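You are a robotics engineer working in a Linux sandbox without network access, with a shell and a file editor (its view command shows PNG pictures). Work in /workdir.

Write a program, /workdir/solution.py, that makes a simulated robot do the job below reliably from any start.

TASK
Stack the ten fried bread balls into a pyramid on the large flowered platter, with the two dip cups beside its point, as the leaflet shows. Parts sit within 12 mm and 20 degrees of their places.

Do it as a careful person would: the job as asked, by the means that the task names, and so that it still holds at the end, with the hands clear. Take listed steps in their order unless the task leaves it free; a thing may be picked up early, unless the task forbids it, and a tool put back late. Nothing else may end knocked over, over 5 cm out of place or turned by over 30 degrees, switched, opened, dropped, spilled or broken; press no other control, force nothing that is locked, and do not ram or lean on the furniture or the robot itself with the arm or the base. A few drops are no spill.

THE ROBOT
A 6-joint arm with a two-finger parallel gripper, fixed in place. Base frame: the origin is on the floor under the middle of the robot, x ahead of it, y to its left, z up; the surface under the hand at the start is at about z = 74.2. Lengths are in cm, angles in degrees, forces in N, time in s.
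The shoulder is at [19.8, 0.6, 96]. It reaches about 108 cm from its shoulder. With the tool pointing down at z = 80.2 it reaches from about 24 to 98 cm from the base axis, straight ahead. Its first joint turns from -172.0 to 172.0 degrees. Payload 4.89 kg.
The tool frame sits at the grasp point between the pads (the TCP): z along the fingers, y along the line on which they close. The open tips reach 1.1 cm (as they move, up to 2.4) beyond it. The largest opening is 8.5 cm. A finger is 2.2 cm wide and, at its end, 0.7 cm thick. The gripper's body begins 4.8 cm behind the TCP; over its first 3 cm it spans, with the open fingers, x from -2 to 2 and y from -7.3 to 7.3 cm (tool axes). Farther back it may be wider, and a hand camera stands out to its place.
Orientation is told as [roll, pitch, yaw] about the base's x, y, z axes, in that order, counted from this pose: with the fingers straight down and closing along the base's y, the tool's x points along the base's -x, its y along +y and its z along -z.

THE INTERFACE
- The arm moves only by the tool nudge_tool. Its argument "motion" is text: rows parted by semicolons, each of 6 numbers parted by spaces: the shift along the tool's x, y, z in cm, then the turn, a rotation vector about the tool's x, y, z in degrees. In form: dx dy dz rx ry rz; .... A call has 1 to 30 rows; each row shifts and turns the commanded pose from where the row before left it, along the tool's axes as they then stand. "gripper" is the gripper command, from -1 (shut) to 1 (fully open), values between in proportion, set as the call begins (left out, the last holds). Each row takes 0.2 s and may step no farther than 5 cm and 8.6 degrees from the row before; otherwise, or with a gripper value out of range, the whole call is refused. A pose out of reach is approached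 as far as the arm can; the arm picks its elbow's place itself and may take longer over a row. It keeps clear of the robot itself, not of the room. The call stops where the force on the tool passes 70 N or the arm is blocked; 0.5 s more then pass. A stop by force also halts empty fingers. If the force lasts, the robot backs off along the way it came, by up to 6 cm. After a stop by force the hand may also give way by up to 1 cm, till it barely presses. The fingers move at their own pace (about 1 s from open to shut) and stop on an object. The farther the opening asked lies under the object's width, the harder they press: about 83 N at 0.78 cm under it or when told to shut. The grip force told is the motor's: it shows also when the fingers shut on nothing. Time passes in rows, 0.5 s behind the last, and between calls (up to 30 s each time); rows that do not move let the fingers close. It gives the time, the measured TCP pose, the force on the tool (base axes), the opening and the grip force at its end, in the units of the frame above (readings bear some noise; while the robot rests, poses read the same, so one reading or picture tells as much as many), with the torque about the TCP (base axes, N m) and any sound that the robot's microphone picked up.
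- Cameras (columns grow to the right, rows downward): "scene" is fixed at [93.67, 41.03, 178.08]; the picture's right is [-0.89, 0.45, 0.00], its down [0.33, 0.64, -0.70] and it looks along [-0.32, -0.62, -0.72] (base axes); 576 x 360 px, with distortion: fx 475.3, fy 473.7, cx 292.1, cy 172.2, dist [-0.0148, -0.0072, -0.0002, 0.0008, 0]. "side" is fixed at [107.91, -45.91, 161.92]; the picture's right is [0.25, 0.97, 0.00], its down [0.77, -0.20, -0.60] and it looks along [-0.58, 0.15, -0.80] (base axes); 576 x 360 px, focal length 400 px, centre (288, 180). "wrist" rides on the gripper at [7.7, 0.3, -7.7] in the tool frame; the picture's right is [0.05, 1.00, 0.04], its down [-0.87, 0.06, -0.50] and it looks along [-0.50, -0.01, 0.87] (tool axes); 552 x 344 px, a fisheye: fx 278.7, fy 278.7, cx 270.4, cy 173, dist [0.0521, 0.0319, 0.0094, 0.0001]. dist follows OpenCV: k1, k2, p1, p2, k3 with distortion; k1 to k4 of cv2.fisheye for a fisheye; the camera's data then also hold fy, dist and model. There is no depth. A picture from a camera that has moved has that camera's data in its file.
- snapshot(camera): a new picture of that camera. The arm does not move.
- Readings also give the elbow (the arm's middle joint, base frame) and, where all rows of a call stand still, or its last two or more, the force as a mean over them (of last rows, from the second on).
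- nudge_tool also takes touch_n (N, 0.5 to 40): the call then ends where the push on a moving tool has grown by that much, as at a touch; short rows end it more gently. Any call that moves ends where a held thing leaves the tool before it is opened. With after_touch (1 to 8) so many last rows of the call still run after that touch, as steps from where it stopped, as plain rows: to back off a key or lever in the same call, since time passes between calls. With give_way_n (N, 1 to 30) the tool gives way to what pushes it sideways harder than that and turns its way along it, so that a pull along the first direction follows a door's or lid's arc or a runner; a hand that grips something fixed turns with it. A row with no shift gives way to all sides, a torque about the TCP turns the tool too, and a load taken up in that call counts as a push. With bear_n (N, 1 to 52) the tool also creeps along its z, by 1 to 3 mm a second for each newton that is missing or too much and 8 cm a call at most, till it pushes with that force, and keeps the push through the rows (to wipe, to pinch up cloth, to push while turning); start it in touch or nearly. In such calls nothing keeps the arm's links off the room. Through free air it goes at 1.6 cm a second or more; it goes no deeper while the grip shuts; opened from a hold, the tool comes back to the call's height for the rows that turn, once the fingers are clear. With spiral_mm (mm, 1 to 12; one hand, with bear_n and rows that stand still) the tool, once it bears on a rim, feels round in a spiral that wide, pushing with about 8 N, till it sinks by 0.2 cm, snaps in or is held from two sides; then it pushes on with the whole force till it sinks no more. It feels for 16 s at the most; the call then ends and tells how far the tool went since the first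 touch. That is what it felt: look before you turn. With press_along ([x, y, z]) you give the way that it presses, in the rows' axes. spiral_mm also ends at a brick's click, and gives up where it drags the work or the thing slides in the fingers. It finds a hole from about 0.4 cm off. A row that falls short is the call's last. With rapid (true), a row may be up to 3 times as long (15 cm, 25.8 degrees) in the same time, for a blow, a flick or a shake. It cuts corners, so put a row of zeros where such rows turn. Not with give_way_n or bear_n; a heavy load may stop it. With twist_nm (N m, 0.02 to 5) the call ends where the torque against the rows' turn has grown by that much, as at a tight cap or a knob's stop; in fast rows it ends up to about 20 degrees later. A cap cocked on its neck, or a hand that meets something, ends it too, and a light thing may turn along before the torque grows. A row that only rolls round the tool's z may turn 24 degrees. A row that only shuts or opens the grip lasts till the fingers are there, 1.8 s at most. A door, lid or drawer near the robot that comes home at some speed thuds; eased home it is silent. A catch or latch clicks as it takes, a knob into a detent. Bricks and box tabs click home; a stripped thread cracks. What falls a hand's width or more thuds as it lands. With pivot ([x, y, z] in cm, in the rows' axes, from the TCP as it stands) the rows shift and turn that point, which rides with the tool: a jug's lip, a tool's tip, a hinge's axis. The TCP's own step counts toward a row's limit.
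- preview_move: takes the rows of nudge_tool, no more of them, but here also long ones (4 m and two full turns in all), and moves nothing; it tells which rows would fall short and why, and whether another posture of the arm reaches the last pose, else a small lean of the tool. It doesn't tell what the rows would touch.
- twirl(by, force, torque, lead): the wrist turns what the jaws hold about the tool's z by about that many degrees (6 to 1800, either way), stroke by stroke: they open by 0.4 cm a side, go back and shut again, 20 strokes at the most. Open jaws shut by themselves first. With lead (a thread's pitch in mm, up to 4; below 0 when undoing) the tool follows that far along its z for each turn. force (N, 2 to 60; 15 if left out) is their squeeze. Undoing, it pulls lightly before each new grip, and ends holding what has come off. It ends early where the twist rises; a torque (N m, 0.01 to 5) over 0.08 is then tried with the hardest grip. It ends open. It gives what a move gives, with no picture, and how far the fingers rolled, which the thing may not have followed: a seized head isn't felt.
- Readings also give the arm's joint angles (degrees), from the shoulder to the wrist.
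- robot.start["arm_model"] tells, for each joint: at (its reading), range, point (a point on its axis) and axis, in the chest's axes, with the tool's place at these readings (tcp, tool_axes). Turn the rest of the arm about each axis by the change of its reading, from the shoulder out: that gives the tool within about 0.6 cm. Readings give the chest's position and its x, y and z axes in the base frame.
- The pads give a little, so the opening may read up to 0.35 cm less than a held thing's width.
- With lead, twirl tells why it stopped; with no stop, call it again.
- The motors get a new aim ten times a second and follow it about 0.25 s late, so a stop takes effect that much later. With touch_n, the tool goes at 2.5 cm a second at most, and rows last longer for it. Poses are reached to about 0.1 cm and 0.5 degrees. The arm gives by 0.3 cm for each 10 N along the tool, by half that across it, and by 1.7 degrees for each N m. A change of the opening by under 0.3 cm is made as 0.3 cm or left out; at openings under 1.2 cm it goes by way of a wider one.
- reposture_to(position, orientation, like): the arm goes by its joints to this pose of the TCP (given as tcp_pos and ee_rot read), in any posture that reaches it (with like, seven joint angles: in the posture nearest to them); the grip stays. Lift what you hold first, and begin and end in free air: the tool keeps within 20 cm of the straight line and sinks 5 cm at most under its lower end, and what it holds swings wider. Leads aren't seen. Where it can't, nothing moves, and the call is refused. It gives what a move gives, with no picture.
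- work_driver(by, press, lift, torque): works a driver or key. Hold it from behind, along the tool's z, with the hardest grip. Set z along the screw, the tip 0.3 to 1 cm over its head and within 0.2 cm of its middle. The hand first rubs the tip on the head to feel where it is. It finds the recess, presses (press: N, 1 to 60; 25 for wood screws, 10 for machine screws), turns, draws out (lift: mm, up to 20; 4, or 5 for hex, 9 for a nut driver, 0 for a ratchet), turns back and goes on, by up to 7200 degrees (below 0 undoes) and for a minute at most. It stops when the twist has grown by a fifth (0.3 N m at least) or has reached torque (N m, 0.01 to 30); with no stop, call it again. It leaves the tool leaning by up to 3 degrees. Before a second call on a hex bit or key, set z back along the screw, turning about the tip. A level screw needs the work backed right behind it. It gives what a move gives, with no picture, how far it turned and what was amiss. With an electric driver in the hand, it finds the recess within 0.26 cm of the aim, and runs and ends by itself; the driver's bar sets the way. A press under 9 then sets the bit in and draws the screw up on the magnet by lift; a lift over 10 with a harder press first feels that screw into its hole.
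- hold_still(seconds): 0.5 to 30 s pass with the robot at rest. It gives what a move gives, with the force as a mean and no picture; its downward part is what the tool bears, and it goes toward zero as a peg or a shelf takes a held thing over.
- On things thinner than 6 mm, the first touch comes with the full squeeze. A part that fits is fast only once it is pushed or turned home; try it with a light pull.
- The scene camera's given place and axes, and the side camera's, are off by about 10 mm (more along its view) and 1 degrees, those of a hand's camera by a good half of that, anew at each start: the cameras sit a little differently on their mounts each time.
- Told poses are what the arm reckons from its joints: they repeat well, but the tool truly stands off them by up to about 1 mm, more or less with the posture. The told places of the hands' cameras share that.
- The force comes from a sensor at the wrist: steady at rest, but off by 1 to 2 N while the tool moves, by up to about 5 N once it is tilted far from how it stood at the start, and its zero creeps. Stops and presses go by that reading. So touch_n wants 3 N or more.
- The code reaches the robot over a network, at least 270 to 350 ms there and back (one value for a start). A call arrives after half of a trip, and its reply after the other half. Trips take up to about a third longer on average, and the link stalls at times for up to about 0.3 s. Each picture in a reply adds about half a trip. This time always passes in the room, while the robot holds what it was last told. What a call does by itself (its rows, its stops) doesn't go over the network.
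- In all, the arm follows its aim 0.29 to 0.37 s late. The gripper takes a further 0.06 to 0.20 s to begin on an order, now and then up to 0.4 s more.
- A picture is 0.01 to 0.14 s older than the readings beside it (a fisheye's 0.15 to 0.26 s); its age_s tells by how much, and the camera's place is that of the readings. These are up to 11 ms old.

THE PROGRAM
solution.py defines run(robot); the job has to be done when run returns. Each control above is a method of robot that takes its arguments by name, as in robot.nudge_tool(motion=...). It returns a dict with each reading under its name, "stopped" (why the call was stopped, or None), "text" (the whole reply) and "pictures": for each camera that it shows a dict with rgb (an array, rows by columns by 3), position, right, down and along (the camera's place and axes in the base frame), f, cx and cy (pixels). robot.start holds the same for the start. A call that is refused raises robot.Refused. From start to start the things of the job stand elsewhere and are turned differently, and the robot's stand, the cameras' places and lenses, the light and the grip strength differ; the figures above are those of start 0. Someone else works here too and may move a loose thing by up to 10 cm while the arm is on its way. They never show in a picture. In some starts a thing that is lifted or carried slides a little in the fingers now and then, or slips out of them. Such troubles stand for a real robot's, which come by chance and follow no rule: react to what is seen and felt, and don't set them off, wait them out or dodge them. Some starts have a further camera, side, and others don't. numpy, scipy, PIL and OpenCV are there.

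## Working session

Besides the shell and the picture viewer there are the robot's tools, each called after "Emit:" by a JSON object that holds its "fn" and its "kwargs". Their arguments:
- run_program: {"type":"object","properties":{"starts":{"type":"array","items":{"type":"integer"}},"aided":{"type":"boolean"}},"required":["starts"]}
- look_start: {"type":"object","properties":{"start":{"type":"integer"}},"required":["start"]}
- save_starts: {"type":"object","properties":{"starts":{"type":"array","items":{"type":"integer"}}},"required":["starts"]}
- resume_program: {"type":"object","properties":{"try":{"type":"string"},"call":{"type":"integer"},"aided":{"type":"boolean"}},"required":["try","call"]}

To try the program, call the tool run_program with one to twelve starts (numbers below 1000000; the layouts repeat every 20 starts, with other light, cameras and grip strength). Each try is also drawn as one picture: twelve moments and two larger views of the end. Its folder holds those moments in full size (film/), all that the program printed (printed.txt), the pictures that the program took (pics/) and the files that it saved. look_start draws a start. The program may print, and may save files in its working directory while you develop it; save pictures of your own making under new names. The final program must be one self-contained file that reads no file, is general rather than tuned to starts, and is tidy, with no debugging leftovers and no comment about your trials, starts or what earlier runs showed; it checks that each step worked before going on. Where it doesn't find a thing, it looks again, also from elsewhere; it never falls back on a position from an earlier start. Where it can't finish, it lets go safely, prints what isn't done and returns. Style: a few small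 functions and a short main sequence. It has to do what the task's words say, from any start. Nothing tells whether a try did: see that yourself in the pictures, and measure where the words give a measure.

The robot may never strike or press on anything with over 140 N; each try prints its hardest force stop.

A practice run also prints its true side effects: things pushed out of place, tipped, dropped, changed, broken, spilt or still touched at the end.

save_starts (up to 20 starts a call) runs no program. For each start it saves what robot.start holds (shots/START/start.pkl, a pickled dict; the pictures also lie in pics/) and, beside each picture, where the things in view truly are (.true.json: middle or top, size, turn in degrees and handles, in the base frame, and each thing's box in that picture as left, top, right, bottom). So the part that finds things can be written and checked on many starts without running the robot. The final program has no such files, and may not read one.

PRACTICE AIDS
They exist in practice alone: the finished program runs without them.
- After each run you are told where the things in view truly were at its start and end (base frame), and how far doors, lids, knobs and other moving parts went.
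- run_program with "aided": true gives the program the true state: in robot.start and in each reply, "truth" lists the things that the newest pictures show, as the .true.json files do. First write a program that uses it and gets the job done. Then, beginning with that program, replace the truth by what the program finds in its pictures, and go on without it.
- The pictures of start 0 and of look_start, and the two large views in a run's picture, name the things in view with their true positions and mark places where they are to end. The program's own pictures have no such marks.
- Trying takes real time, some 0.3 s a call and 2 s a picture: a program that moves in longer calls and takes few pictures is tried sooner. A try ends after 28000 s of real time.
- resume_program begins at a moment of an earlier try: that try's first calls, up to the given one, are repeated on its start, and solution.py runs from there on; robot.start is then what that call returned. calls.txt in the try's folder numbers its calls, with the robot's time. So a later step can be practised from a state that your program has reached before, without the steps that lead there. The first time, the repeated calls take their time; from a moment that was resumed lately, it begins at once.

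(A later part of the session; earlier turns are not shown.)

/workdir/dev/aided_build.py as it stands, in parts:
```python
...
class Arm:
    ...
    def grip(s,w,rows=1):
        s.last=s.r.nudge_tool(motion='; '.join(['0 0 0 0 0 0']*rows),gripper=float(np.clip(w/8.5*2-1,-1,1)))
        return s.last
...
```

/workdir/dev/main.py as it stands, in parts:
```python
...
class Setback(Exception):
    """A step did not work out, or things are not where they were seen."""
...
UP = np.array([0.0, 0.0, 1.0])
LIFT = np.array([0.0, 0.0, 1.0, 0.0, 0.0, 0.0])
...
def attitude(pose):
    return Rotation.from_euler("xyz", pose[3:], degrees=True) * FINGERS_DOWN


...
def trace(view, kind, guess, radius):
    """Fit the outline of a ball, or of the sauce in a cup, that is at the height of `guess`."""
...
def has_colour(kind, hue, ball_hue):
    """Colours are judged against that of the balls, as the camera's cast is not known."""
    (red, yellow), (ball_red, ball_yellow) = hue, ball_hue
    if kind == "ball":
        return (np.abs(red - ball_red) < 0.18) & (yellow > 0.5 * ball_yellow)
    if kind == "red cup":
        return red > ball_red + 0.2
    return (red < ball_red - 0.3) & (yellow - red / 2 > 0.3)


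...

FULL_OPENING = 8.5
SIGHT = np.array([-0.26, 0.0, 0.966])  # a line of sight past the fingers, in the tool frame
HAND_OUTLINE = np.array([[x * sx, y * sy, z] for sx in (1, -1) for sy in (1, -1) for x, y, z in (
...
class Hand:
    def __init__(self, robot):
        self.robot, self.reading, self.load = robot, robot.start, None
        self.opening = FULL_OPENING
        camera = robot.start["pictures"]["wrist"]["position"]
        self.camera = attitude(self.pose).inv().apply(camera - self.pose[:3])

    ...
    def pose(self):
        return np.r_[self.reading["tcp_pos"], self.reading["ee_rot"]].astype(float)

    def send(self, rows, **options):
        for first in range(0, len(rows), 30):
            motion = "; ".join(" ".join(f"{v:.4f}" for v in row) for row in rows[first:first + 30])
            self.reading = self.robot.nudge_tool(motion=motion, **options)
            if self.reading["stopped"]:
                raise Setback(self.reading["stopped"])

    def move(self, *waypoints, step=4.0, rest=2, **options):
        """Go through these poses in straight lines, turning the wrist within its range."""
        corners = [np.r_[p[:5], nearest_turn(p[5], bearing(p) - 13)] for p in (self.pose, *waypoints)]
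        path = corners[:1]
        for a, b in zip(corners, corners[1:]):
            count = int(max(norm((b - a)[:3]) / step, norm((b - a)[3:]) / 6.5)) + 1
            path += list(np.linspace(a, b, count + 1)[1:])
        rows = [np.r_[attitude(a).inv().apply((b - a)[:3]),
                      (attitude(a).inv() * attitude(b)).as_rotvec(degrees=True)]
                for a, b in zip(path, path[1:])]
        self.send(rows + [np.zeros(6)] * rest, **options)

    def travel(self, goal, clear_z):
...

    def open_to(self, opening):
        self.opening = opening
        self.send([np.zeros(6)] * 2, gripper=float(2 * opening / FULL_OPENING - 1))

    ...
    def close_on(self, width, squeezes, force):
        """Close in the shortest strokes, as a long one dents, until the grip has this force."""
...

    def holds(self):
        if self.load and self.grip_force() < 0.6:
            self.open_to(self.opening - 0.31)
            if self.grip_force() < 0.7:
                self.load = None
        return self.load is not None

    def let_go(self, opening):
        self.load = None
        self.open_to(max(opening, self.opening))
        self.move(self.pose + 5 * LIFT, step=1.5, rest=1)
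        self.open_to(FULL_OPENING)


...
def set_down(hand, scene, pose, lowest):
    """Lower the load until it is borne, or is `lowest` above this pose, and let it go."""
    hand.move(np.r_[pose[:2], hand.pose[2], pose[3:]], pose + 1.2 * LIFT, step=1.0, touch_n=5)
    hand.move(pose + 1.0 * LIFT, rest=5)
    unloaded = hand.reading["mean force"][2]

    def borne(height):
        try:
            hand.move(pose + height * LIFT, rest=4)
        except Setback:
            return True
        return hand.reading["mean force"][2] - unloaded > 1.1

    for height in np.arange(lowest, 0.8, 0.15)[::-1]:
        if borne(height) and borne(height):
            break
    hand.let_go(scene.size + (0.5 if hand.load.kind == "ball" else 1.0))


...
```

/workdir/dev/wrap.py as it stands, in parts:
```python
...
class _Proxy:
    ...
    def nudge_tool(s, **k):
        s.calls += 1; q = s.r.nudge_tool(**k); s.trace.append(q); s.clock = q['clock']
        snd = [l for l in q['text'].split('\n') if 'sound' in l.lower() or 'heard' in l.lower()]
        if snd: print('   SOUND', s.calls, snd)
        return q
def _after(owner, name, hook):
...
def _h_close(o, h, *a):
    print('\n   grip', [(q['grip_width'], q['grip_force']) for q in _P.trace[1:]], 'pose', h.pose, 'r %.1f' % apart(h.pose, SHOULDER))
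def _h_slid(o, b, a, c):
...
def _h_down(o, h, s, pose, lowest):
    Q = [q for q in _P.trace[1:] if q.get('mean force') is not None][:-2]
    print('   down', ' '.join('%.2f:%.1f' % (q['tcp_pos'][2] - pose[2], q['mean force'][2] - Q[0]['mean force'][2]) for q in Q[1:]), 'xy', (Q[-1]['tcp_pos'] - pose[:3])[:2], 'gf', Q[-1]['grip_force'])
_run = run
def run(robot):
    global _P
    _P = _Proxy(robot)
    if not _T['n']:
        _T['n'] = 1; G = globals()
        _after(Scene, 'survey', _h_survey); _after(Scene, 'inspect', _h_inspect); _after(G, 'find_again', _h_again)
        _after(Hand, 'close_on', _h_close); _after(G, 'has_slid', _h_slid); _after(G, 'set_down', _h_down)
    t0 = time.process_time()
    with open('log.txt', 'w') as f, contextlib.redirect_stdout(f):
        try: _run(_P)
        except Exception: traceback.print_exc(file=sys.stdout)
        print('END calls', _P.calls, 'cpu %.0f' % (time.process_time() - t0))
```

Emit:
{"fn": "run_program", "kwargs": {"starts": [41,51,50,59], "aided": true}}

```text
start 41: the program ran to its end; ended at 773 s after 399 calls; force stops 0; side effects: none; picture: runs/009_start41/film.png
truly, at the start (base frame, cm): fried bread ball middle [40.9, -42.9, 76.1], turned -135.0 degrees; fried bread ball middle [72.0, 18.1, 76.1], turned -158.0 degrees; fried bread ball middle [48.4, -40.5, 76.1], turned 159.0 degrees; fried bread ball middle [78.2, 19.3, 76.1], turned 65.0 degrees; fried bread ball middle [46.5, -31.4, 76.1], turned 77.0 degrees; fried bread ball middle [74.0, 27.3, 76.1], turned -33.0 degrees; fried bread ball middle [41.4, -29.2, 76.1], turned -31.0 degrees; fried bread ball middle [67.5, 27.0, 76.1], turned -156.0 degrees; fried bread ball middle [37.0, -36.0, 76.1], turned -93.0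 degrees; fried bread ball middle [65.7, 19.4, 76.1], turned -34.0 degrees; tomato sauce cup middle [30.0, -21.1, 75.1], turned -136.0 degrees; mint chutney cup middle [50.9, 11.3, 75.1], turned 43.0 degrees; large flowered platter middle [57.9, -7.1, 74.5], turned -109.0 degrees; platter leaflet middle [82.5, -27.2, 86.4], turned -115.0 degrees
truly, at the end (base frame, cm): fried bread ball middle [60.9, -12.7, 76.2], turned 155.0 degrees; fried bread ball middle [61.8, -6.1, 79.5], turned -108.0 degrees; fried bread ball middle [63.7, -4.5, 76.2], turned -152.0 degrees; fried bread ball middle [59.9, -7.7, 82.8], turned 55.0 degrees; fried bread ball middle [58.0, -9.5, 76.2], turned 128.0 degrees; fried bread ball middle [57.5, -6.9, 79.5], turned -47.0 degrees; fried bread ball middle [62.3, -8.6, 76.2], turned -43.0 degrees; fried bread ball middle [60.4, -10.2, 79.5], turned 131.0 degrees; fried bread ball middle [59.5, -5.4, 76.2], turned -165.0 degrees; fried bread ball middle [55.2, -6.2, 76.2], turned -46.0 degrees; tomato sauce cup middle [54.6, 0.1, 75.6], turned 163.0 degrees; mint chutney cup middle [51.0, -10.8, 75.6], turned 82.0 degrees; large flowered platter middle [57.9, -7.1, 74.5], turned -109.0 degrees; platter leaflet middle [82.5, -27.2, 86.4], turned -115.0 degrees; steel draining plate middle [42.0, -36.6, 74.4], turned 52.0 degrees

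start 51: the program ran to its end; ended at 1555 s after 810 calls; force stops 0; side effects: none; picture: runs/009_start51/film.png
truly, at the start (base frame, cm): fried bread ball middle [63.2, -44.8, 76.4], turned -65.0 degrees; fried bread ball middle [100.9, 11.6, 76.4], turned -154.0 degrees; fried bread ball middle [69.8, -43.9, 76.4], turned -180.0 degrees; fried bread ball middle [103.2, 20.5, 76.4], turned -49.0 degrees; fried bread ball middle [70.0, -33.5, 76.4], turned 145.0 degrees; fried bread ball middle [94.8, 25.2, 76.4], turned -110.0 degrees; fried bread ball middle [61.9, -35.6, 76.4], turned -47.0 degrees; fried bread ball middle [91.8, 17.9, 76.4], turned 84.0 degrees; fried bread ball middle [58.5, -40.6, 76.4], turned 45.0 degrees; fried bread ball middle [94.8, 11.6, 76.4], turned -127.0 degrees; tomato sauce cup middle [58.4, -8.1, 75.3], turned 149.0 degrees; mint chutney cup middle [80.2, 16.2, 75.3], turned 63.0 degrees; steel draining plate middle [65.0, -40.7, 74.5], turned 67.0 degrees
truly, at the end (base frame, cm): fried bread ball middle [75.6, -15.8, 76.5], turned -13.0 degrees; fried bread ball middle [78.5, -9.2, 80.1], turned 104.0 degrees; fried bread ball middle [84.6, -13.0, 76.5], turned 174.0 degrees; fried bread ball middle [79.3, -11.8, 83.8], turned -154.0 degrees; fried bread ball middle [76.6, -11.1, 76.5], turned 138.0 degrees; fried bread ball middle [81.9, -12.4, 80.1], turned -156.0 degrees; fried bread ball middle [80.1, -14.4, 76.5], turned -135.0 degrees; fried bread ball middle [77.7, -6.5, 76.5], turned 23.0 degrees; fried bread ball middle [81.1, -9.8, 76.5], turned 99.0 degrees; fried bread ball middle [77.4, -13.6, 80.1], turned -107.0 degrees; tomato sauce cup middle [82.8, -2.0, 75.8], turned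 34.0 degrees; mint chutney cup middle [70.9, -5.7, 75.8], turned 48.0 degrees; large flowered platter middle [78.6, -9.6, 74.7], turned -163.0 degrees; platter leaflet middle [104.8, -21.8, 86.9], turned -124.0 degrees; steel draining plate middle [65.1, -40.5, 74.5], turned 67.0 degrees

start 50: the program ran to its end; ended at 1311 s after 686 calls; force stops 0; side effects: none; picture: runs/009_start50/film.png
truly, at the start (base frame, cm): fried bread ball middle [43.8, -42.2, 76.1], turned -26.0 degrees; fried bread ball middle [80.1, 2.1, 76.1], turned 18.0 degrees; fried bread ball middle [51.1, -40.7, 76.1], turned -124.0 degrees; fried bread ball middle [81.6, 9.4, 76.1], turned 47.0 degrees; fried bread ball middle [50.1, -33.5, 76.1], turned 122.0 degrees; fried bread ball middle [72.9, 15.9, 76.1], turned -37.0 degrees; fried bread ball middle [43.7, -31.2, 76.1], turned 148.0 degrees; fried bread ball middle [70.1, 11.3, 76.1], turned 83.0 degrees; fried bread ball middle [37.8, -38.1, 76.1], turned -158.0 degrees; fried bread ball middle [71.0, 5.0, 76.1], turned -132.0 degrees; tomato sauce cup middle [50.1, 5.3, 75.1], turned 88.0 degrees; mint chutney cup middle [48.4, -1.5, 75.1], turned -106.0 degrees; large flowered platter middle [62.1, -12.9, 74.6], turned -126.0 degrees; steel draining plate middle [44.6, -38.8, 74.4], turned 61.0 degrees; platter leaflet middle [85.3, -22.1, 86.4], turned -121.0 degrees
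truly, at the end (base frame, cm): fried bread ball middle [63.2, -19.0, 76.2], turned -109.0 degrees; fried bread ball middle [61.8, -12.6, 79.4], turned -4.0 degrees; fried bread ball middle [68.2, -12.1, 76.2], turned -87.0 degrees; fried bread ball middle [81.6, 9.4, 76.1], turned 47.0 degrees; fried bread ball middle [61.5, -15.1, 76.2], turned 159.0 degrees; fried bread ball middle [65.9, -13.1, 79.5], turned -1.0 degrees; fried bread ball middle [65.7, -15.6, 76.2], turned 122.0 degrees; fried bread ball middle [59.7, -11.2, 76.2], turned -6.0 degrees; fried bread ball middle [64.0, -11.6, 76.2], turned 118.0 degrees; fried bread ball middle [63.5, -16.5, 79.5], turned 145.0 degrees; tomato sauce cup middle [50.1, 5.3, 75.1], turned 88.0 degrees; mint chutney cup middle [48.4, -1.5, 75.1], turned -106.0 degrees; steel draining plate middle [76.1, 8.4, 74.4], turned 87.0 degrees; platter leaflet middle [85.3, -22.1, 86.4], turned -121.0 degrees; large flowered platter middle [62.1, -12.9, 74.6], turned -126.0 degrees

start 59: the program ran to its end; ended at 1176 s after 609 calls; force stops 0; side effects: none; picture: runs/009_start59/film.png
truly, at the start (base frame, cm): fried bread ball middle [54.3, -58.5, 77.3], turned -90.0 degrees; fried bread ball middle [95.6, -7.9, 77.3], turned 57.0 degrees; fried bread ball middle [61.6, -54.9, 77.3], turned -1.0 degrees; fried bread ball middle [99.2, 1.8, 77.3], turned 77.0 degrees; fried bread ball middle [62.8, -47.8, 77.3], turned -89.0 degrees; fried bread ball middle [92.0, 3.2, 77.3], turned -155.0 degrees; fried bread ball middle [58.5, -43.4, 77.3], turned 170.0 degrees; fried bread ball middle [86.0, -0.4, 77.3], turned -100.0 degrees; fried bread ball middle [52.7, -48.9, 77.3], turned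 17.0 degrees; fried bread ball middle [89.0, -5.8, 77.3], turned 103.0 degrees; tomato sauce cup middle [41.9, -28.9, 76.2], turned -26.0 degrees; mint chutney cup middle [73.1, 1.7, 76.2], turned -50.0 degrees; large flowered platter middle [70.3, -21.7, 75.6], turned -116.0 degrees; steel draining plate middle [57.9, -51.0, 75.3], turned 48.0 degrees
truly, at the end (base frame, cm): fried bread ball middle [72.9, -28.4, 77.5], turned -157.0 degrees; fried bread ball middle [69.9, -21.6, 81.3], turned 51.0 degrees; fried bread ball middle [77.3, -19.5, 77.5], turned 52.0 degrees; fried bread ball middle [72.5, -22.8, 85.1], turned 68.0 degrees; fried bread ball middle [70.0, -24.4, 77.5], turned -12.0 degrees; fried bread ball middle [74.8, -21.2, 81.3], turned -100.0 degrees; fried bread ball middle [72.2, -19.9, 77.5], turned 102.0 degrees; fried bread ball middle [67.3, -20.3, 77.5], turned -25.0 degrees; fried bread ball middle [75.0, -24.0, 77.5], turned 10.0 degrees; fried bread ball middle [72.6, -25.6, 81.3], turned 34.0 degrees; tomato sauce cup middle [67.5, -13.1, 76.8], turned -84.0 degrees; mint chutney cup middle [61.8, -24.9, 76.8], turned -7.0 degrees; large flowered platter middle [70.3, -21.7, 75.6], turned -116.0 degrees; platter leaflet middle [96.7, -31.9, 87.0], turned -124.0 degrees; steel draining plate middle [92.0, -1.0, 75.3], turned 75.0 degrees; steel draining plate middle [57.9, -50.9, 75.3], turned 48.0 degrees
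```

```bash
cd /workdir; cut -c1-230 runs/009_start41/log.txt | sed -n '1,13p;36,80p'; for s in 50 51 59; do echo == $s; grep -E "Looking|SURVEY|Not done|END|SOUND|Trace|True" runs/009_start$s/log.txt | cut -c1-200; done
```

```text
SURVEY call 29 {'ball': 10, 'red cup': 1, 'green cup': 1} level 76.17 mount [ 0.42 -0.64  0.72  0.16 -0.6   0.31] hue [0.34 0.94]
INSPECT call 33 t 65 filled 0 strays [] platter err [ 0.12 -0.04  0.13  0.14] D 4.13/4.1 true off [] seen []
   look ball shift [ 0.05 -0.08] err [0.1  0.04 0.07]   look ball shift [-0.14  0.02] err [-0.04  0.05  0.07]
   grip [(4.24, 0.0), (3.91, 2.5), (3.91, 2.5), (3.91, 2.4)] pose [ 41.45 -29.18  77.59  -0.2    0.1   -7.7 ] r 45.9
   slid False inhand [-0.02  0.01 -0.18] tilt 0
   down 0.71:0.1 0.61:0.1 0.46:-0.2 0.26:0.0 0.22:1.0 0.17:4.0 -0.05:4.3 xy [-0.02 -0.  ] gf 3.1
INSPECT call 64 t 123 filled 1 strays [] platter err [ 0.1  -0.05  0.13  0.11] D 4.13/4.1 true off [0.09] seen [0.07]
   look ball shift [ 0.01 -0.08] err [0.09 0.03 0.07]   look ball shift [-0.13  0.03] err [-0.03  0.06  0.07]
   grip [(4.24, 0.0), (3.91, 2.3), (3.91, 2.4), (3.91, 1.9)] pose [ 37.06 -35.99  77.47  -0.3   -0.2   -7.5 ] r 47.5
   slid False inhand [-0.03  0.04 -0.13] tilt 0
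   down 0.74:-0.3 0.65:-0.1 0.42:-0.3 0.33:-0.3 0.11:-0.2 0.06:1.8 0.07:2.2 xy [ 0.05 -0.03] gf 1.9
INSPECT call 95 t 185 filled 2 strays [] platter err [ 0.09 -0.03  0.13  0.1 ] D 4.12/4.1 true off [0.08 0.07] seen [0.2]
   look ball shift [ 0.07 -0.08] err [0.09 0.07 0.07]   look ball shift [-0.13  0.01] err [-0.05  0.08  0.07]
   down 0.74:-0.3 0.57:-0.1 0.45:0.1 0.31:-0.1 0.12:0.5 xy [-0.04 -0.01] gf 1.7
INSPECT call 248 t 480 filled 7 strays [] platter err [ 0.1  -0.03  0.14  0.12] D 4.13/4.1 true off [0.14 0.06 0.08 0.07 0.07 0.04 0.18] seen [0.15]
   look ball shift [0.14 0.15] err [ 0.07 -0.01  0.07]   look ball shift [-0.16  0.02] err [-0.09  0.01  0.07]
   grip [(4.12, 0.0), (3.88, 2.0), (3.88, 1.8), (3.88, 1.6)] pose [72.09 18.08 77.42  0.2   0.2  -7.4 ] r 68.5
   slid False inhand [-0.15  0.   -0.01] tilt 0
   down 0.83:0.2 0.61:-0.1 0.39:0.4 0.36:-0.1 0.14:0.0 xy [0.03 0.  ] gf 1.1
INSPECT call 277 t 536 filled 8 strays [] platter err [ 0.11 -0.04  0.11  0.12] D 4.13/4.1 true off [0.11 0.05 0.09 0.08 0.07 0.05 0.19 0.07] seen [0.1]
   look ball shift [0.17 0.16] err [0.08 0.08 0.07]   look ball shift [-0.13  0.01] err [-0.06  0.09  0.07]
   grip [(4.24, 0.0), (3.91, 2.2), (3.91, 2.3), (3.91, 2.7)] pose [74.01 27.38 77.46 -0.2   0.2  -7.4 ] r 73.3
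   slid False inhand [-0.03  0.   -0.05] tilt 0
   down 0.73:-0.3 0.63:-0.2 0.42:-0.2 0.31:0.0 0.21:-0.4 xy [-0.07 -0.04] gf 2.6
INSPECT call 306 t 592 filled 9 strays [] platter err [ 0.09 -0.03  0.12  0.11] D 4.12/4.1 true off [0.1  0.07 0.07 0.03 0.08 0.03 0.03 0.06 0.12] seen [0.21]
   look ball shift [0.24 0.13] err [ 0.03 -0.02  0.07]   look ball shift [-0.13  0.04] err [-0.1   0.02  0.07]
   grip [(4.24, 0.7), (3.91, 2.8), (3.91, 2.2), (3.91, 2.6)] pose [78.22 19.24 77.48 -0.1  -0.3  -7.8 ] r 74.7
   slid False inhand [-0.06 -0.01 -0.07] tilt 1
   down 0.74:-0.3 0.64:-0.2 0.42:-0.3 0.30:0.1 0.12:0.0 xy [0.02 0.04] gf 2.0
INSPECT call 335 t 646 filled 10 strays [] platter err [ 0.09 -0.03  0.11  0.12] D 4.13/4.1 true off [0.1  0.07 0.06 0.03 0.04 0.03 0.03 0.06 0.12 0.1 ] dz [ 0.03 -0.08 -0.08] seen [0.21]
   look red cup shift [-0.01  0.  ] err [-0.01 -0.01  0.08]   look red cup shift [-0.02  0.05] err [-0.03  0.03  0.08]
   grip [(4.08, 3.9), (4.08, 26.8), (4.08, 27.7), (4.08, 26.8)] pose [ 29.98 -21.16  76.93  -0.1   -0.3   -7.6 ] r 32.0
   down 0.74:0.2 0.56:0.2 0.41:0.4 0.32:0.3 0.20:0.3 0.09:3.3 0.08:5.7 xy [-0.01  0.03] gf 27.3
INSPECT call 366 t 708 filled 11 strays [] platter err [ 0.09 -0.05  0.13  0.1 ] D 4.12/4.1 true off [0.11 0.09 0.07 0.02 0.05 0.03 0.05 0.08 0.13 0.11 0.02] dz [ 0.03 -0.07 -0.08] seen [0.1]
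   look green cup shift [0.05 0.1 ] err [0.04 0.06 0.08]   look green cup shift [ 0.01 -0.02] err [0.05 0.03 0.08]
   grip [(4.08, 51.3), (4.08, 27.8), (4.08, 28.5), (4.08, 28.1)] pose [50.91 11.4  76.86  0.    0.1  -8.2 ] r 46.3
   down 0.71:-0.3 0.63:-0.3 0.41:-0.2 0.33:-0.1 0.11:-0.2 0.02:0.5 0.02:4.8 0.02:7.9 xy [ 0.04 -0.02] gf 28.6
INSPECT call 398 t 770 filled 12 strays [] platter err [ 0.08 -0.04  0.17  0.11] D 4.12/4.1 true off [0.03 0.07 0.08 0.03 0.05 0.02 0.04 0.07 0.12 0.1  0.02 0.12] dz [ 0.03 -0.07 -0.18] seen [0.19]
The pyramid and both cups are in place.
END calls 399 cpu 19
== 50
SURVEY call 29 {'ball': 10, 'red cup': 1, 'green cup': 1} level 76.18 mount [-0.52  0.49  0.68 -0.23  0.39 -0.57] hue [0.29 0.63]
   look ball shift [ 0.09 -0.07] err [0.18 0.06 0.08]   look ball shift [-0.11  0.06] err [0.08 0.12 0.08]Looking again: stopped in row 2: the held thing left the tool; the commanded pose is now the m
SURVEY call 127 {'ball': 8, 'red cup': 1, 'green cup': 1} level 76.18 mount [-0.52  0.49  0.68 -0.23  0.39 -0.57] hue [0.29 0.63]
   look ball shift [0.14 0.05] err [0.12 0.1  0.08]   look ball shift [-0.1   0.02] err [0.01 0.12 0.08]Looking again: stopped in row 1: the held thing left the tool; the commanded pose is now the mea
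SURVEY call 289 {'ball': 4, 'red cup': 1, 'green cup': 1} level 76.18 mount [-0.52  0.49  0.68 -0.23  0.39 -0.57] hue [0.29 0.63]
   look ball shift [0.15 0.08] err [-0.02  0.15  0.08]   look ball shift [-0.08  0.06] err [-0.1   0.21  0.08]Looking again: stopped in row 1: the held thing left the tool; the commanded pose is now t
SURVEY call 413 {'ball': 1, 'red cup': 1, 'green cup': 1} level 76.18 mount [-0.52  0.49  0.68 -0.23  0.39 -0.57] hue [0.29 0.63]
   look ball shift [0.19 0.08] err [-0.02  0.05  0.08]   look ball shift [-0.07  0.07] err [-0.08  0.11  0.08]Looking again: stopped in row 2: the held thing left the tool; the commanded pose is now t
SURVEY call 449 {'ball': 1, 'red cup': 1, 'green cup': 1} level 76.18 mount [-0.52  0.49  0.68 -0.23  0.39 -0.57] hue [0.29 0.63]
   look ball shift [0.15 0.12] err [-0.02  0.1   0.08]   look ball shift [-0.07  0.01] err [-0.09  0.11  0.08]Looking again: stopped in row 1: the held thing left the tool; the commanded pose is now t
SURVEY call 486 {'ball': 1, 'red cup': 1, 'green cup': 1} level 76.18 mount [-0.52  0.49  0.68 -0.23  0.39 -0.57] hue [0.29 0.63]
   look ball shift [0.17 0.08] err [0.02 0.1  0.08]   look ball shift [-0.1   0.05] err [-0.08  0.15  0.08]Looking again: stopped in row 2: the held thing left the tool; the commanded pose is now the 
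SURVEY call 522 {'ball': 1, 'red cup': 1, 'green cup': 1} level 76.18 mount [-0.52  0.49  0.68 -0.23  0.39 -0.57] hue [0.29 0.63]
   look ball shift [0.19 0.08] err [0.   0.08 0.08]   look ball shift [-0.12  0.02] err [-0.12  0.1   0.08]Looking again: stopped in row 1: the held thing left the tool; the commanded pose is now the 
SURVEY call 559 {'ball': 1, 'red cup': 1, 'green cup': 1} level 76.18 mount [-0.52  0.49  0.68 -0.23  0.39 -0.57] hue [0.29 0.63]
   look ball shift [0.19 0.07] err [0.02 0.17 0.08]   look ball shift [-0.09  0.03] err [-0.06  0.19  0.08]Looking again: stopped in row 2: the held thing left the tool; the commanded pose is now the 
SURVEY call 595 {'ball': 1, 'red cup': 1, 'green cup': 1} level 76.18 mount [-0.52  0.49  0.68 -0.23  0.39 -0.57] hue [0.29 0.63]
   look ball shift [0.19 0.13] err [0.02 0.14 0.08]   look ball shift [-0.12  0.04] err [-0.1   0.18  0.08]Looking again: stopped in row 2: the held thing left the tool; the commanded pose is now the 
SURVEY call 631 {'ball': 1, 'red cup': 1, 'green cup': 1} level 76.18 mount [-0.52  0.49  0.68 -0.23  0.39 -0.57] hue [0.29 0.63]
   look ball shift [0.24 0.09] err [0.03 0.11 0.08]   look ball shift [-0.13  0.05] err [-0.1   0.16  0.08]Looking again: stopped in row 2: the held thing left the tool; the commanded pose is now the 
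SURVEY call 667 {'ball': 1, 'red cup': 1, 'green cup': 1} level 76.18 mount [-0.52  0.49  0.68 -0.23  0.39 -0.57] hue [0.29 0.63]
   look ball shift [0.17 0.06] err [0.02 0.09 0.08]   look ball shift [-0.11  0.04] err [-0.1   0.13  0.08]Looking again: stopped in row 1: the held thing left the tool; the commanded pose is now the 
Not done. Not in place: ball, red cup, green cup
END calls 686 cpu 36
== 51
SURVEY call 29 {'ball': 10, 'red cup': 1, 'green cup': 1} level 76.45 mount [-0.03 -0.12  0.22 -0.11  0.05  0.36] hue [0.38 0.74]
   look ball shift [0.06 0.09] err [-0.05  0.03  0.05]   look ball shift [-0.02  0.  ] err [-0.07  0.03  0.05]Looking again: stopped in row 2: the held thing left the tool; the commanded pose is now t
SURVEY call 220 {'ball': 5, 'red cup': 1, 'green cup': 1} level 76.45 mount [-0.03 -0.12  0.22 -0.11  0.05  0.36] hue [0.38 0.74]
   look ball shift [0.04 0.03] err [-0.15 -0.04  0.05]   look ball shift [-0.01  0.02] err [-0.17 -0.02  0.05]Looking again: stopped in row 2: the held thing left the tool; the commanded pose is now t
SURVEY call 406 {'ball': 2, 'red cup': 1, 'green cup': 1} level 76.45 mount [-0.03 -0.12  0.22 -0.11  0.05  0.36] hue [0.38 0.74]
   look red cup shift [0.06 0.03] err [-0.    0.02 -0.01]   look red cup shift [-0.03  0.03] err [-0.03  0.04 -0.01]Looking again: stopped in row 1: the held thing left the tool; the commanded pose is
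SURVEY call 561 {'ball': 0, 'red cup': 1, 'green cup': 1} level 76.45 mount [-0.03 -0.12  0.22 -0.11  0.05  0.36] hue [0.38 0.74]
   look red cup shift [0.05 0.04] err [-0.01  0.06 -0.  ]   look red cup shift [-0.04  0.02] err [-0.05  0.08 -0.  ]Looking again: stopped in row 1: the held thing left the tool; the commanded pose is
SURVEY call 597 {'ball': 0, 'red cup': 1, 'green cup': 1} level 76.45 mount [-0.03 -0.12  0.22 -0.11  0.05  0.36] hue [0.38 0.74]
   look red cup shift [ 0.08 -0.04] err [ 0.02 -0.02 -0.01]   look red cup shift [-0.07  0.01] err [-0.05 -0.01 -0.01]Looking again: stopped in row 1: the held thing left the tool; the commanded pose 
SURVEY call 633 {'ball': 0, 'red cup': 1, 'green cup': 1} level 76.45 mount [-0.03 -0.12  0.22 -0.11  0.05  0.36] hue [0.38 0.74]
   look red cup shift [0.05 0.03] err [-0.01 -0.02 -0.01]   look red cup shift [-0.04  0.01] err [-0.05 -0.01 -0.01]Looking again: stopped in row 1: the held thing left the tool; the commanded pose is
SURVEY call 669 {'ball': 0, 'red cup': 1, 'green cup': 1} level 76.45 mount [-0.03 -0.12  0.22 -0.11  0.05  0.36] hue [0.38 0.74]
   look green cup shift [0.03 0.12] err [-0.06  0.04 -0.01]   look green cup shift [-0.01 -0.03] err [-0.07  0.01 -0.01]Looking again: stopped in row 1: the held thing left the tool; the commanded pos
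SURVEY call 737 {'ball': 0, 'red cup': 0, 'green cup': 1} level 76.45 mount [-0.03 -0.12  0.22 -0.11  0.05  0.36] hue [0.38 0.74]
   look green cup shift [0.05 0.08] err [-0.05  0.05 -0.01]   look green cup shift [-0.02 -0.03] err [-0.07  0.01 -0.01]Looking again: stopped in row 1: the held thing left the tool; the commanded pos
SURVEY call 774 {'ball': 0, 'red cup': 0, 'green cup': 1} level 76.45 mount [-0.03 -0.12  0.22 -0.11  0.05  0.36] hue [0.38 0.74]
END calls 810 cpu 52
== 59
SURVEY call 29 {'ball': 10, 'red cup': 1, 'green cup': 1} level 77.31 mount [-0.15 -0.31  0.99 -0.08 -0.48 -0.03] hue [0.35 0.84]
   look ball shift [0.1 0. ] err [-0.14  0.04  0.01]   look ball shift [-0.04  0.03] err [-0.18  0.06  0.01]Looking again: stopped in row 2: the held thing left the tool; the commanded pose is now the
SURVEY call 305 {'ball': 2, 'red cup': 1, 'green cup': 1} level 77.31 mount [-0.15 -0.31  0.99 -0.08 -0.48 -0.03] hue [0.35 0.84]
   look ball shift [ 0.04 -0.11] err [-0.14  0.05  0.01]   look ball shift [-0.04  0.02] err [-0.18  0.07  0.01]Looking again: stopped in row 2: the held thing left the tool; the commanded pose is now
SURVEY call 410 {'ball': 1, 'red cup': 1, 'green cup': 1} level 77.31 mount [-0.15 -0.31  0.99 -0.08 -0.48 -0.03] hue [0.35 0.84]
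   look ball shift [-0.    0.03] err [-0.23  0.09  0.01]   look ball shift [-0.01  0.04] err [-0.24  0.14  0.01]Looking again: stopped in row 2: the held thing left the tool; the commanded pose is now
SURVEY call 446 {'ball': 1, 'red cup': 1, 'green cup': 1} level 77.31 mount [-0.15 -0.31  0.99 -0.08 -0.48 -0.03] hue [0.35 0.84]
   look ball shift [ 0.04 -0.02] err [-0.13  0.05  0.01]   look ball shift [-0.02  0.02] err [-0.15  0.07  0.01]Looking again: stopped in row 2: the held thing left the tool; the commanded pose is now
SURVEY call 482 {'ball': 1, 'red cup': 1, 'green cup': 1} level 77.31 mount [-0.15 -0.31  0.99 -0.08 -0.48 -0.03] hue [0.35 0.84]
END calls 609 cpu 29
```

```bash
cd /workdir; for s in 50 51 59; do echo == $s; grep -E "grip|down" runs/009_start$s/log.txt | cut -c1-200; grep INSPECT runs/009_start$s/log.txt | tail -1; done; cat runs/009_start50/calls.txt | sed -n 98,112p
```

```text
== 50
   grip [(4.17, 0.1), (3.84, 2.1), (3.84, 2.4), (3.84, 1.8)] pose [ 43.82 -31.22  77.54  -0.2   -0.4  -13.1 ] r 49.0
   down 0.74:0.3 0.62:0.4 0.45:0.3 0.29:0.4 0.16:0.2 0.11:4.6 0.09:4.5 xy [ 0.06 -0.03] gf 3.0
   grip [(4.11, 0.0), (3.84, 2.8), (3.81, 1.3), (3.81, 1.7)] pose [ 37.92 -38.16  77.49   0.1   -0.2  -12.9 ] r 49.8
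   down 0.80:-0.3 0.55:-0.7 0.43:-0.6 0.33:-0.6 0.12:-0.5 0.07:1.8 0.07:2.8 xy [0.01 0.05] gf 1.7
   grip [(4.17, 0.1), (3.84, 1.4), (3.84, 2.0), (3.84, 1.5)] pose [ 50.24 -33.34  77.45   0.4    0.   -12.7 ] r 55.4
   down 0.70:-0.3 0.57:-0.4 0.49:-0.0 0.28:-0.2 0.20:0.2 0.02:1.8 0.02:1.9 xy [ 0.04 -0.  ] gf 2.5
   grip [(4.11, 0.6), (3.84, 2.2), (3.84, 2.2), (3.84, 1.8)] pose [ 43.95 -42.1   77.47   0.2    0.2  -12.9 ] r 56.7
   down 0.77:0.1 0.60:0.3 0.52:-0.2 0.30:-0.5 0.09:-0.2 0.07:2.1 0.04:2.7 xy [0.04 0.01] gf 2.3
   grip [(4.11, 0.2), (3.84, 2.2), (3.84, 1.8), (3.84, 1.4)] pose [ 51.2  -40.71  77.56   0.     0.1  -13.  ] r 60.8
   down 0.71:0.2 0.60:0.2 0.51:0.2 0.29:0.0 0.15:0.5 0.10:4.2 0.08:4.3 xy [-0.02  0.03] gf 2.8
   grip [(4.08, 0.1), (3.84, 1.3), (3.84, 1.6), (3.84, 0.6)] pose [70.18 11.44 77.55  0.    0.   53.3 ] r 65.2
   down 0.70:-0.3 0.67:-0.6 0.46:0.3 0.22:0.0 0.22:-0.3 0.10:3.5 0.03:4.3 xy [ 0.02 -0.  ] gf 2.5
   grip [(4.11, 0.0), (3.87, 1.7), (3.87, 1.0), (3.87, 0.9)] pose [ 71.1    5.12  77.53  -0.4    0.2  -13.2 ] r 65.3
   down 0.75:0.1 0.61:0.1 0.51:-0.4 0.22:-0.1 0.14:-0.0 xy [ 0.03 -0.08] gf 0.6
   grip [(4.11, 0.1), (3.87, 2.3), (3.84, 1.7), (3.84, 1.7)] pose [ 72.99  15.96  77.54  -0.2   -0.5  -13.  ] r 68.9
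   down 0.76:0.3 0.61:0.2 0.39:-0.2 0.38:-0.2 0.09:0.7 xy [-0.03  0.01] gf 1.9
   grip [(4.11, 0.1), (3.87, 0.9), (3.87, 1.1), (3.87, 1.6)] pose [ 80.26   2.18  77.52   0.    -0.1  -13.  ] r 74.3
   down 0.74:0.5 0.56:0.5 0.46:0.8 0.28:0.3 0.14:0.4 xy [ 0.03 -0.05] gf 0.7
INSPECT call 671 t 1281 filled 9 strays [] platter err [0.06 0.   0.2  0.11] D 4.06/4.1 true off [0.12 0.06 0.07 0.12 0.06 0.13 0.05 0.13 0.05] seen [0.08]
== 51
   grip [(4.52, 0.1), (4.24, 3.8), (4.24, 4.0), (4.2, 4.2)] pose [ 61.92 -35.59  77.8    0.1    0.    16.5 ] r 66.3
   down 0.77:0.1 0.63:0.2 0.42:-0.1 0.28:-0.2 0.17:0.1 0.09:2.2 0.04:4.4 xy [ 0.03 -0.04] gf 3.8
   grip [(4.56, 0.2), (4.24, 4.1), (4.24, 4.2), (4.24, 4.5)] pose [ 58.6  -40.65  77.75  -0.4    0.3   -7.2 ] r 66.5
   down 0.72:-0.1 0.61:-0.1 0.49:-0.1 0.26:-0.1 0.14:-0.1 0.11:2.8 0.07:4.4 xy [-0.04  0.04] gf 4.3
   grip [(4.52, 0.0), (4.2, 3.6), (4.2, 4.2), (4.2, 3.9)] pose [ 70.07 -33.55  77.79  -0.1    0.    -7.5 ] r 72.3
   down 0.67:-0.4 0.64:0.0 0.43:-0.0 0.31:-0.4 0.19:-0.2 0.11:3.0 0.08:3.6 xy [-0.01 -0.01] gf 3.9
   grip [(4.52, 0.0), (4.28, 1.9), (4.28, 2.9), (4.28, 2.4)] pose [ 63.2  -44.78  77.83   0.     0.1   -7.8 ] r 72.6
   down 0.78:-0.1 0.57:-0.2 0.46:-0.1 0.33:-0.2 0.19:0.9 0.07:3.0 0.04:2.4 xy [ 0.04 -0.04] gf 2.2
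   grip [(4.56, 0.6), (4.24, 3.9), (4.24, 4.3), (4.24, 3.8)] pose [ 69.82 -43.85  77.74   0.3    0.1   -7.5 ] r 77.4
   down 0.80:0.3 0.60:0.0 0.36:0.1 0.36:-0.1 0.15:-0.0 0.09:2.2 0.07:3.8 xy [0.05 0.  ] gf 4.3
   grip [(4.56, 0.4), (4.24, 3.8), (4.24, 3.9), (4.24, 4.1)] pose [ 91.69  17.93  77.83   0.2    0.2  -13.3 ] r 87.5
   down 0.78:0.2 0.61:-0.0 0.45:-0.1 0.28:-0.3 0.18:0.7 0.17:4.2 0.04:5.5 xy [ 0.02 -0.  ] gf 5.4
   grip [(4.48, 0.0), (4.24, 2.7), (4.24, 2.5), (4.24, 3.1)] pose [94.75 11.71 77.8   0.4  -0.7  -7.9 ] r 89.5
   down 0.78:-0.3 0.57:0.0 0.46:-0.1 0.30:-0.1 0.15:-0.4 0.03:0.1 -0.01:3.5 -0.21:3.8 xy [-0.01  0.02] gf 2.4
   grip [(4.56, 0.3), (4.24, 4.2), (4.24, 3.9), (4.24, 4.4)] pose [ 70.21 -33.52  77.79  -0.4    0.2   -7.6 ] r 72.4
   down 0.77:-0.3 0.54:-0.3 0.51:-0.3 0.25:-0.4 0.20:0.4 xy [-0.04 -0.04] gf 3.8
   grip [(4.52, 0.9), (4.24, 4.7), (4.24, 5.0), (4.24, 4.7)] pose [94.6  25.22 77.85  2.7  -6.4  -7.7 ] r 92.1
   down 0.74:-0.5 0.62:-0.3 0.43:-0.1 0.31:0.1 0.14:-0.1 0.09:2.7 0.05:4.8 xy [-0.02  0.  ] gf 4.8
   grip [(4.56, 0.4), (4.24, 4.0), (4.24, 4.3), (4.24, 4.2)] pose [ 70.26 -33.53  77.76   0.3   -0.2   -7.6 ] r 72.5
   down 0.75:-0.2 0.66:-0.2 0.42:-0.2 0.32:-0.1 0.09:-0.1 xy [ 0.02 -0.03] gf 3.6
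   grip [(4.52, 0.3), (4.24, 3.6), (4.24, 3.8), (4.24, 3.5)] pose [100.53  11.51  77.76   3.7  -13.6   -7.8 ] r 95.2
   down 0.76:-0.6 0.57:-0.6 0.48:-0.8 0.26:-0.7 0.21:-0.6 0.05:0.8 0.00:4.4 -0.19:4.0 xy [ 0.04 -0.01] gf 3.3
   grip [(4.52, 0.1), (4.24, 2.9), (4.24, 3.3), (4.24, 2.5)] pose [ 70.38 -33.49  77.78  -0.3   -0.1   -7.6 ] r 72.6
   down 0.71:-0.3 0.62:-0.3 0.43:-0.1 0.33:0.2 0.17:0.2 xy [ 0.   -0.05] gf 2.7
   grip [(4.56, 1.3), (4.28, 5.3), (4.28, 4.2), (4.28, 4.9)] pose [102.6   20.41  77.79   7.8  -21.6   -9.4 ] r 98.7
   down 0.72:0.2 0.62:0.1 0.48:0.3 0.28:0.2 0.16:0.0 0.13:2.8 0.10:4.5 xy [-0.04 -0.02] gf 4.7
   grip [(4.52, 0.7), (4.24, 4.2), (4.24, 4.8), (4.24, 4.2)] pose [ 70.51 -33.57  77.83   0.4    0.    -7.4 ] r 72.7
   down 0.70:-0.3 0.58:-0.2 0.47:-0.2 0.34:-0.5 0.15:0.4 xy [-0.05  0.03] gf 4.2
   grip [(4.44, 49.2), (4.44, 33.9), (4.44, 33.3), (4.44, 33.4)] pose [58.39 -7.95 77.17  0.2  -0.2  -7.6 ] r 53.0
   down 0.74:0.1 0.60:0.1 0.49:-0.1 0.25:-0.1 0.25:-0.1 0.05:2.9 0.05:3.4 xy [-0.02  0.03] gf 33.3
   grip [(4.44, 13.4), (4.44, 32.1), (4.44, 32.1), (4.44, 31.8)] pose [80.13 16.37 77.17 -0.1  -0.3  -7.9 ] r 75.9
   down 0.71:-0.4 0.60:-0.2 0.46:0.0 0.28:-0.1 0.18:-0.1 0.06:2.1 0.06:2.7 xy [0.01 0.01] gf 32.6
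INSPECT call 809 t 1552 filled 12 strays [] platter err [ 0.03 -0.05 -0.16  0.05] D 4.48/4.5 true off [0.06 0.02 0.09 0.09 0.08 0.12 0.15 0.   0.01 0.03 0.11 0.02] dz [ 0.05 -0.04 -0.03] seen [0.07]
== 59
   grip [(4.82, 0.1), (4.32, 2.1), (4.32, 2.3), (4.32, 3.1)] pose [ 52.69 -48.9   78.67   0.1    0.1  -18.7 ] r 67.6
   down 0.75:-0.0 0.62:0.1 0.46:0.1 0.32:-0.2 0.23:2.4 0.23:3.3 xy [0.02 0.02] gf 2.7
   grip [(4.75, 0.1), (4.32, 2.9), (4.32, 3.0), (4.32, 2.8)] pose [ 58.53 -43.3   78.66  -0.1    0.2  -18.6 ] r 68.1
   down 0.84:-0.2 0.53:-0.2 0.48:-0.0 0.25:-0.2 0.28:-0.2 0.19:5.7 0.10:7.1 xy [-0.01  0.02] gf 6.4
   grip [(4.82, 1.0), (4.25, 3.9), (4.25, 3.8), (4.25, 4.2)] pose [ 62.88 -47.72  78.66   0.3   -0.1  -42.7 ] r 74.2
   down 0.74:-0.1 0.62:-0.0 0.49:-0.2 0.30:-0.0 0.21:1.3 0.21:2.5 xy [-0.05  0.05] gf 4.4
   grip [(4.79, 0.6), (4.28, 4.2), (4.28, 3.2), (4.28, 3.8)] pose [ 54.31 -58.39  78.66  -0.1    0.1  -18.6 ] r 75.8
   down 0.84:0.2 0.52:0.0 0.49:-0.0 0.28:0.3 0.20:1.5 0.20:3.0 xy [0.01 0.03] gf 3.6
   grip [(4.75, 1.1), (4.32, 2.7), (4.32, 3.1), (4.32, 3.6)] pose [ 61.51 -54.9   78.67   0.1   -0.2  -18.8 ] r 78.1
   down 0.78:-0.4 0.54:-0.1 0.44:0.1 0.32:-0.2 0.22:2.0 0.22:2.8 xy [ 0.   -0.01] gf 3.3
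   grip [(4.72, 0.0), (4.36, 2.6), (4.36, 2.2), (4.36, 1.6)] pose [  86.06   -0.34   78.67    0.      0.1  -102.4 ] r 80.1
   down 0.71:-0.1 0.61:-0.3 0.46:-0.3 0.25:-0.2 0.25:0.1 0.22:6.0 0.06:8.8 xy [ 0.   -0.01] gf 5.1
   grip [(4.82, 0.0), (4.43, 1.2), (4.43, 1.4), (4.43, 1.0)] pose [ 88.95  -5.77  78.61   0.2   -0.1  -18.3 ] r 83.2
   down 0.68:0.1 0.68:0.2 0.41:-0.2 0.31:0.0 0.18:0.1 xy [0.08 0.06] gf 1.0
   grip [(4.82, 0.6), (4.25, 4.1), (4.25, 3.8), (4.25, 3.9)] pose [ 91.9    3.25  78.71  -0.1    0.3  -19.  ] r 86.0
   down 0.71:0.2 0.60:-0.2 0.49:-0.1 0.25:-0.1 0.18:0.7 xy [ 0.01 -0.02] gf 3.7
   grip [(4.82, 0.1), (4.43, 0.9), (4.43, 0.4), (4.43, 0.5), (4.93, 0.0), (4.64, 0.0), (4.21, 1.7), (4.21, 2.3), (4.21, 2.0)] pose [ 95.39  -7.81  78.64   0.5   -1.8  -18.9 ] r 89.7
   down 0.78:0.4 0.60:0.5 0.45:0.3 0.32:0.1 0.12:0.1 0.04:1.0 0.04:4.3 -0.05:6.9 xy [ 0.04 -0.  ] gf 5.0
   grip [(4.79, 0.0), (4.54, 0.6), (4.54, 0.8), (4.54, 0.4), (5.0, 0.0), (4.68, 0.1), (4.32, 1.6), (4.32, 1.3), (4.32, 1.8)] pose [ 89.07  -5.77  78.63   0.4    0.   -18.4 ] r 83.3
   down 0.79:0.0 0.57:-0.1 0.44:-0.1 0.31:-0.1 0.12:0.5 xy [-0.05  0.01] gf 0.8
   grip [(4.79, 0.0), (4.28, 1.5), (4.28, 2.4), (4.28, 1.6)] pose [ 98.84   1.82  78.63   3.2   -8.7  -19.3 ] r 92.9
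   down 0.72:-0.1 0.61:0.1 0.42:-0.2 0.31:-0.0 0.20:-0.0 0.02:1.5 -0.00:2.6 xy [-0.03 -0.  ] gf 1.6
   grip [(4.82, 0.1), (4.43, 1.2), (4.43, 1.4), (4.43, 0.3)] pose [ 91.89   3.29  78.62  -0.1    0.3  -18.6 ] r 86.0
   down 0.75:-0.2 0.59:-0.1 0.47:0.1 0.27:-0.1 0.13:0.2 xy [0.02 0.06] gf 1.2
   grip [(4.64, 3.8), (4.64, 44.2), (4.64, 44.0), (4.64, 43.6)] pose [ 41.92 -28.87  78.1    0.1   -0.2  -18.3 ] r 46.1
   down 0.74:0.1 0.60:0.1 0.46:0.0 0.34:-0.1 0.07:-0.1 0.09:0.7 0.07:5.0 0.07:10.7 xy [ 0.05 -0.04] gf 43.8
   grip [(4.61, 3.1), (4.61, 43.2), (4.61, 43.2), (4.61, 43.1)] pose [ 73.05   1.79  78.06  -0.1   -0.1  -18.7 ] r 67.1
   down 0.75:-0.1 0.62:-0.3 0.47:0.1 0.30:-0.2 0.13:-0.7 0.05:0.9 0.03:5.0 0.03:9.5 xy [ 0.04 -0.01] gf 43.3
INSPECT call 608 t 1173 filled 12 strays [] platter err [-0.01 -0.02  0.22  0.12] D 4.71/4.7 true off [0.05 0.01 0.08 0.08 0.21 0.03 0.03 0.07 0.1  0.11 0.07 0.07] dz [0.19 0.1  0.01] seen [0.06]
98 191.7 s nudge_tool
99 192.1 s snapshot
100 194.0 s nudge_tool
101 197.6 s nudge_tool
102 199.1 s nudge_tool
103 200.8 s nudge_tool
104 202.2 s nudge_tool
105 204.4 s nudge_tool
106 206.0 s nudge_tool
107 207.9 s nudge_tool
108 209.9 s nudge_tool
109 210.3 s snapshot
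110 214.2 s nudge_tool
111 214.6 s snapshot
112 219.7 s nudge_tool
```

```bash
cd /workdir; ls runs/009_start41/film; python - <<'E'
import re
s=open('dev/main.py').read()
def sub(a,b):
    global s
    assert s.count(a)==1,a
    s=s.replace(a,b)
a=s.index('    def send(self, rows'); b=s.index('    def move(self')
s=s[:a]+'''    def send(self, rows, **options):
        """Run these rows; tell why the robot stopped short, if it did."""
        for first in range(0, len(rows), 30):
            motion = "; ".join(" ".join(f"{v:.4f}" for v in row) for row in rows[first:first + 30])
            self.reading = self.robot.nudge_tool(motion=motion, **options)
            if self.reading["stopped"]:
                break
        return self.reading["stopped"]

'''+s[b:]
sub('''        self.send(rows + [np.zeros(6)] * rest, **options)
''','''        if self.send(rows + [STILL] * rest, **options):
            raise Setback(self.reading["stopped"])
''')
a=s.index('    def open_to(self'); b=s.index('    def holds(self')
s=s[:a]+'''    def sink(self, depth):
        """Go down by this much and give the upward force on the hand at rest."""
        self.send([np.r_[attitude(self.pose).inv().apply(-depth * UP), 0, 0, 0]] + [STILL] * 4)
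        return self.reading.get("mean force", self.reading["wrist_force"])[2]

    def open_to(self, opening):
        self.opening = opening
        self.send([STILL] * 2, gripper=float(2 * opening / FULL_OPENING - 1))

    def grip_force(self):
        forces = []
        for _ in range(3):
            self.send([STILL])
            forces.append(self.reading["grip_force"])
        return np.mean(forces)

    def close_to(self, opening):
        """Close in the shortest strokes, as a long one overshoots, and give the grip force."""
        for to_go in (0.63, 0.32, 0.0):
            self.open_to(opening + to_go)
        return self.grip_force()

    def grip_gently(self, width):
        """Take a soft thing, learning the squeeze that holds it far short of denting it."""
        squeeze = self.squeeze
        for _ in range(5):
            force = self.close_to(width - squeeze)
            squeeze += 0.04 * (GENTLE_FORCE - force)
            if force > GENTLE_FORCE / 2:
                self.squeeze = squeeze
                return True
        return False

    def grip_firmly(self, width):
        return any(self.close_to(width - squeeze) > 10 for squeeze in (0.5, 0.7))

'''+s[b:]
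sub('''FULL_OPENING = 8.5
''','''FULL_OPENING, GENTLE_FORCE, STILL = 8.5, 2.6, np.zeros(6)
''')
sub('''        self.opening = FULL_OPENING
''','''        self.opening, self.squeeze = FULL_OPENING, 0.2
''')
sub('''    if kind == "ball":
        hand.close_on(scene.size, (0.27, 0.40, 0.53), 0.9)
    else:
        hand.close_on(scene.size, (0.54, 0.70), 10)
''','''    grip = hand.grip_gently if kind == "ball" else hand.grip_firmly
    if not grip(scene.size):
        raise Setback(f"the fingers missed the {kind}")
''')
a=s.index('    hand.move(pose + 1.0 * LIFT, rest=5)'); b=s.index('    hand.let_go(scene.size + (0.5 if')
s=s[:a]+'''    hand.move(pose + 0.9 * LIFT)
    unloaded = np.mean([hand.sink(0), hand.sink(0.1)])
    for _ in range(20):
        if hand.pose[2] < pose[2] + lowest + 0.05:
            break
        if hand.sink(0.1) > unloaded + 1.1 and hand.sink(0) > unloaded + 1.1:
            break
'''+s[b:]
open('dev/main.py','w').write(s)
s=open('dev/wrap.py').read()
sub("_after(Hand, 'close_on', _h_close)","_after(Hand, 'grip_gently', _h_close); _after(Hand, 'grip_firmly', _h_close)")
sub("[(q['grip_width'], q['grip_force']) for q in _P.trace[1:]]","[(q['grip_width'], q['grip_force']) for q in _P.trace[2::3]], 'max', max(q['grip_force'] for q in _P.trace), 'sq %.2f' % h.squeeze")
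sub("for q in Q[1:]), 'xy'","for q in Q[-4:]), 'xy'")
sub("q['mean force'][2] - Q[0]['mean force'][2]","q['mean force'][2] - Q[1]['mean force'][2]")
open('dev/wrap.py','w').write(s)
E
cat dev/main.py dev/wrap.py > solution.py
cat > dev/sum.sh <<'E'
#!/bin/bash
# usage: sum.sh NNN
for d in /workdir/runs/$1_start*; do f=$d/log.txt; echo "== $(basename $d) $(tail -2 $f | tr '\n' ' ') $(grep -o 'hue.*' $f | head -1)"; grep -oE "(Looking again|Trouble|SOUND|Traceback).*" $f | cut -c1-110; grep INSPECT $f | tail -1 | grep -o "platter err.*"; python3 - $f <<'P'
import re,sys
t=open(sys.argv[1]).read()
m=[float(x) for x in re.findall(r' max ([\d.]+)',t)]
print('   grip max',[x for x in m],'sq',re.findall(r'sq ([\d.-]+)',t)[-1:],'down',' '.join(re.findall(r'(\S+) xy',t)))
P
done
E
chmod +x dev/sum.sh
```

```text
00_0s.png
01_39s.png
02_69s.png
03_104s.png
04_132s.png
05_192s.png
06_240s.png
07_340s.png
08_424s.png
09_583s.png
10_682s.png
11_773s.png
```

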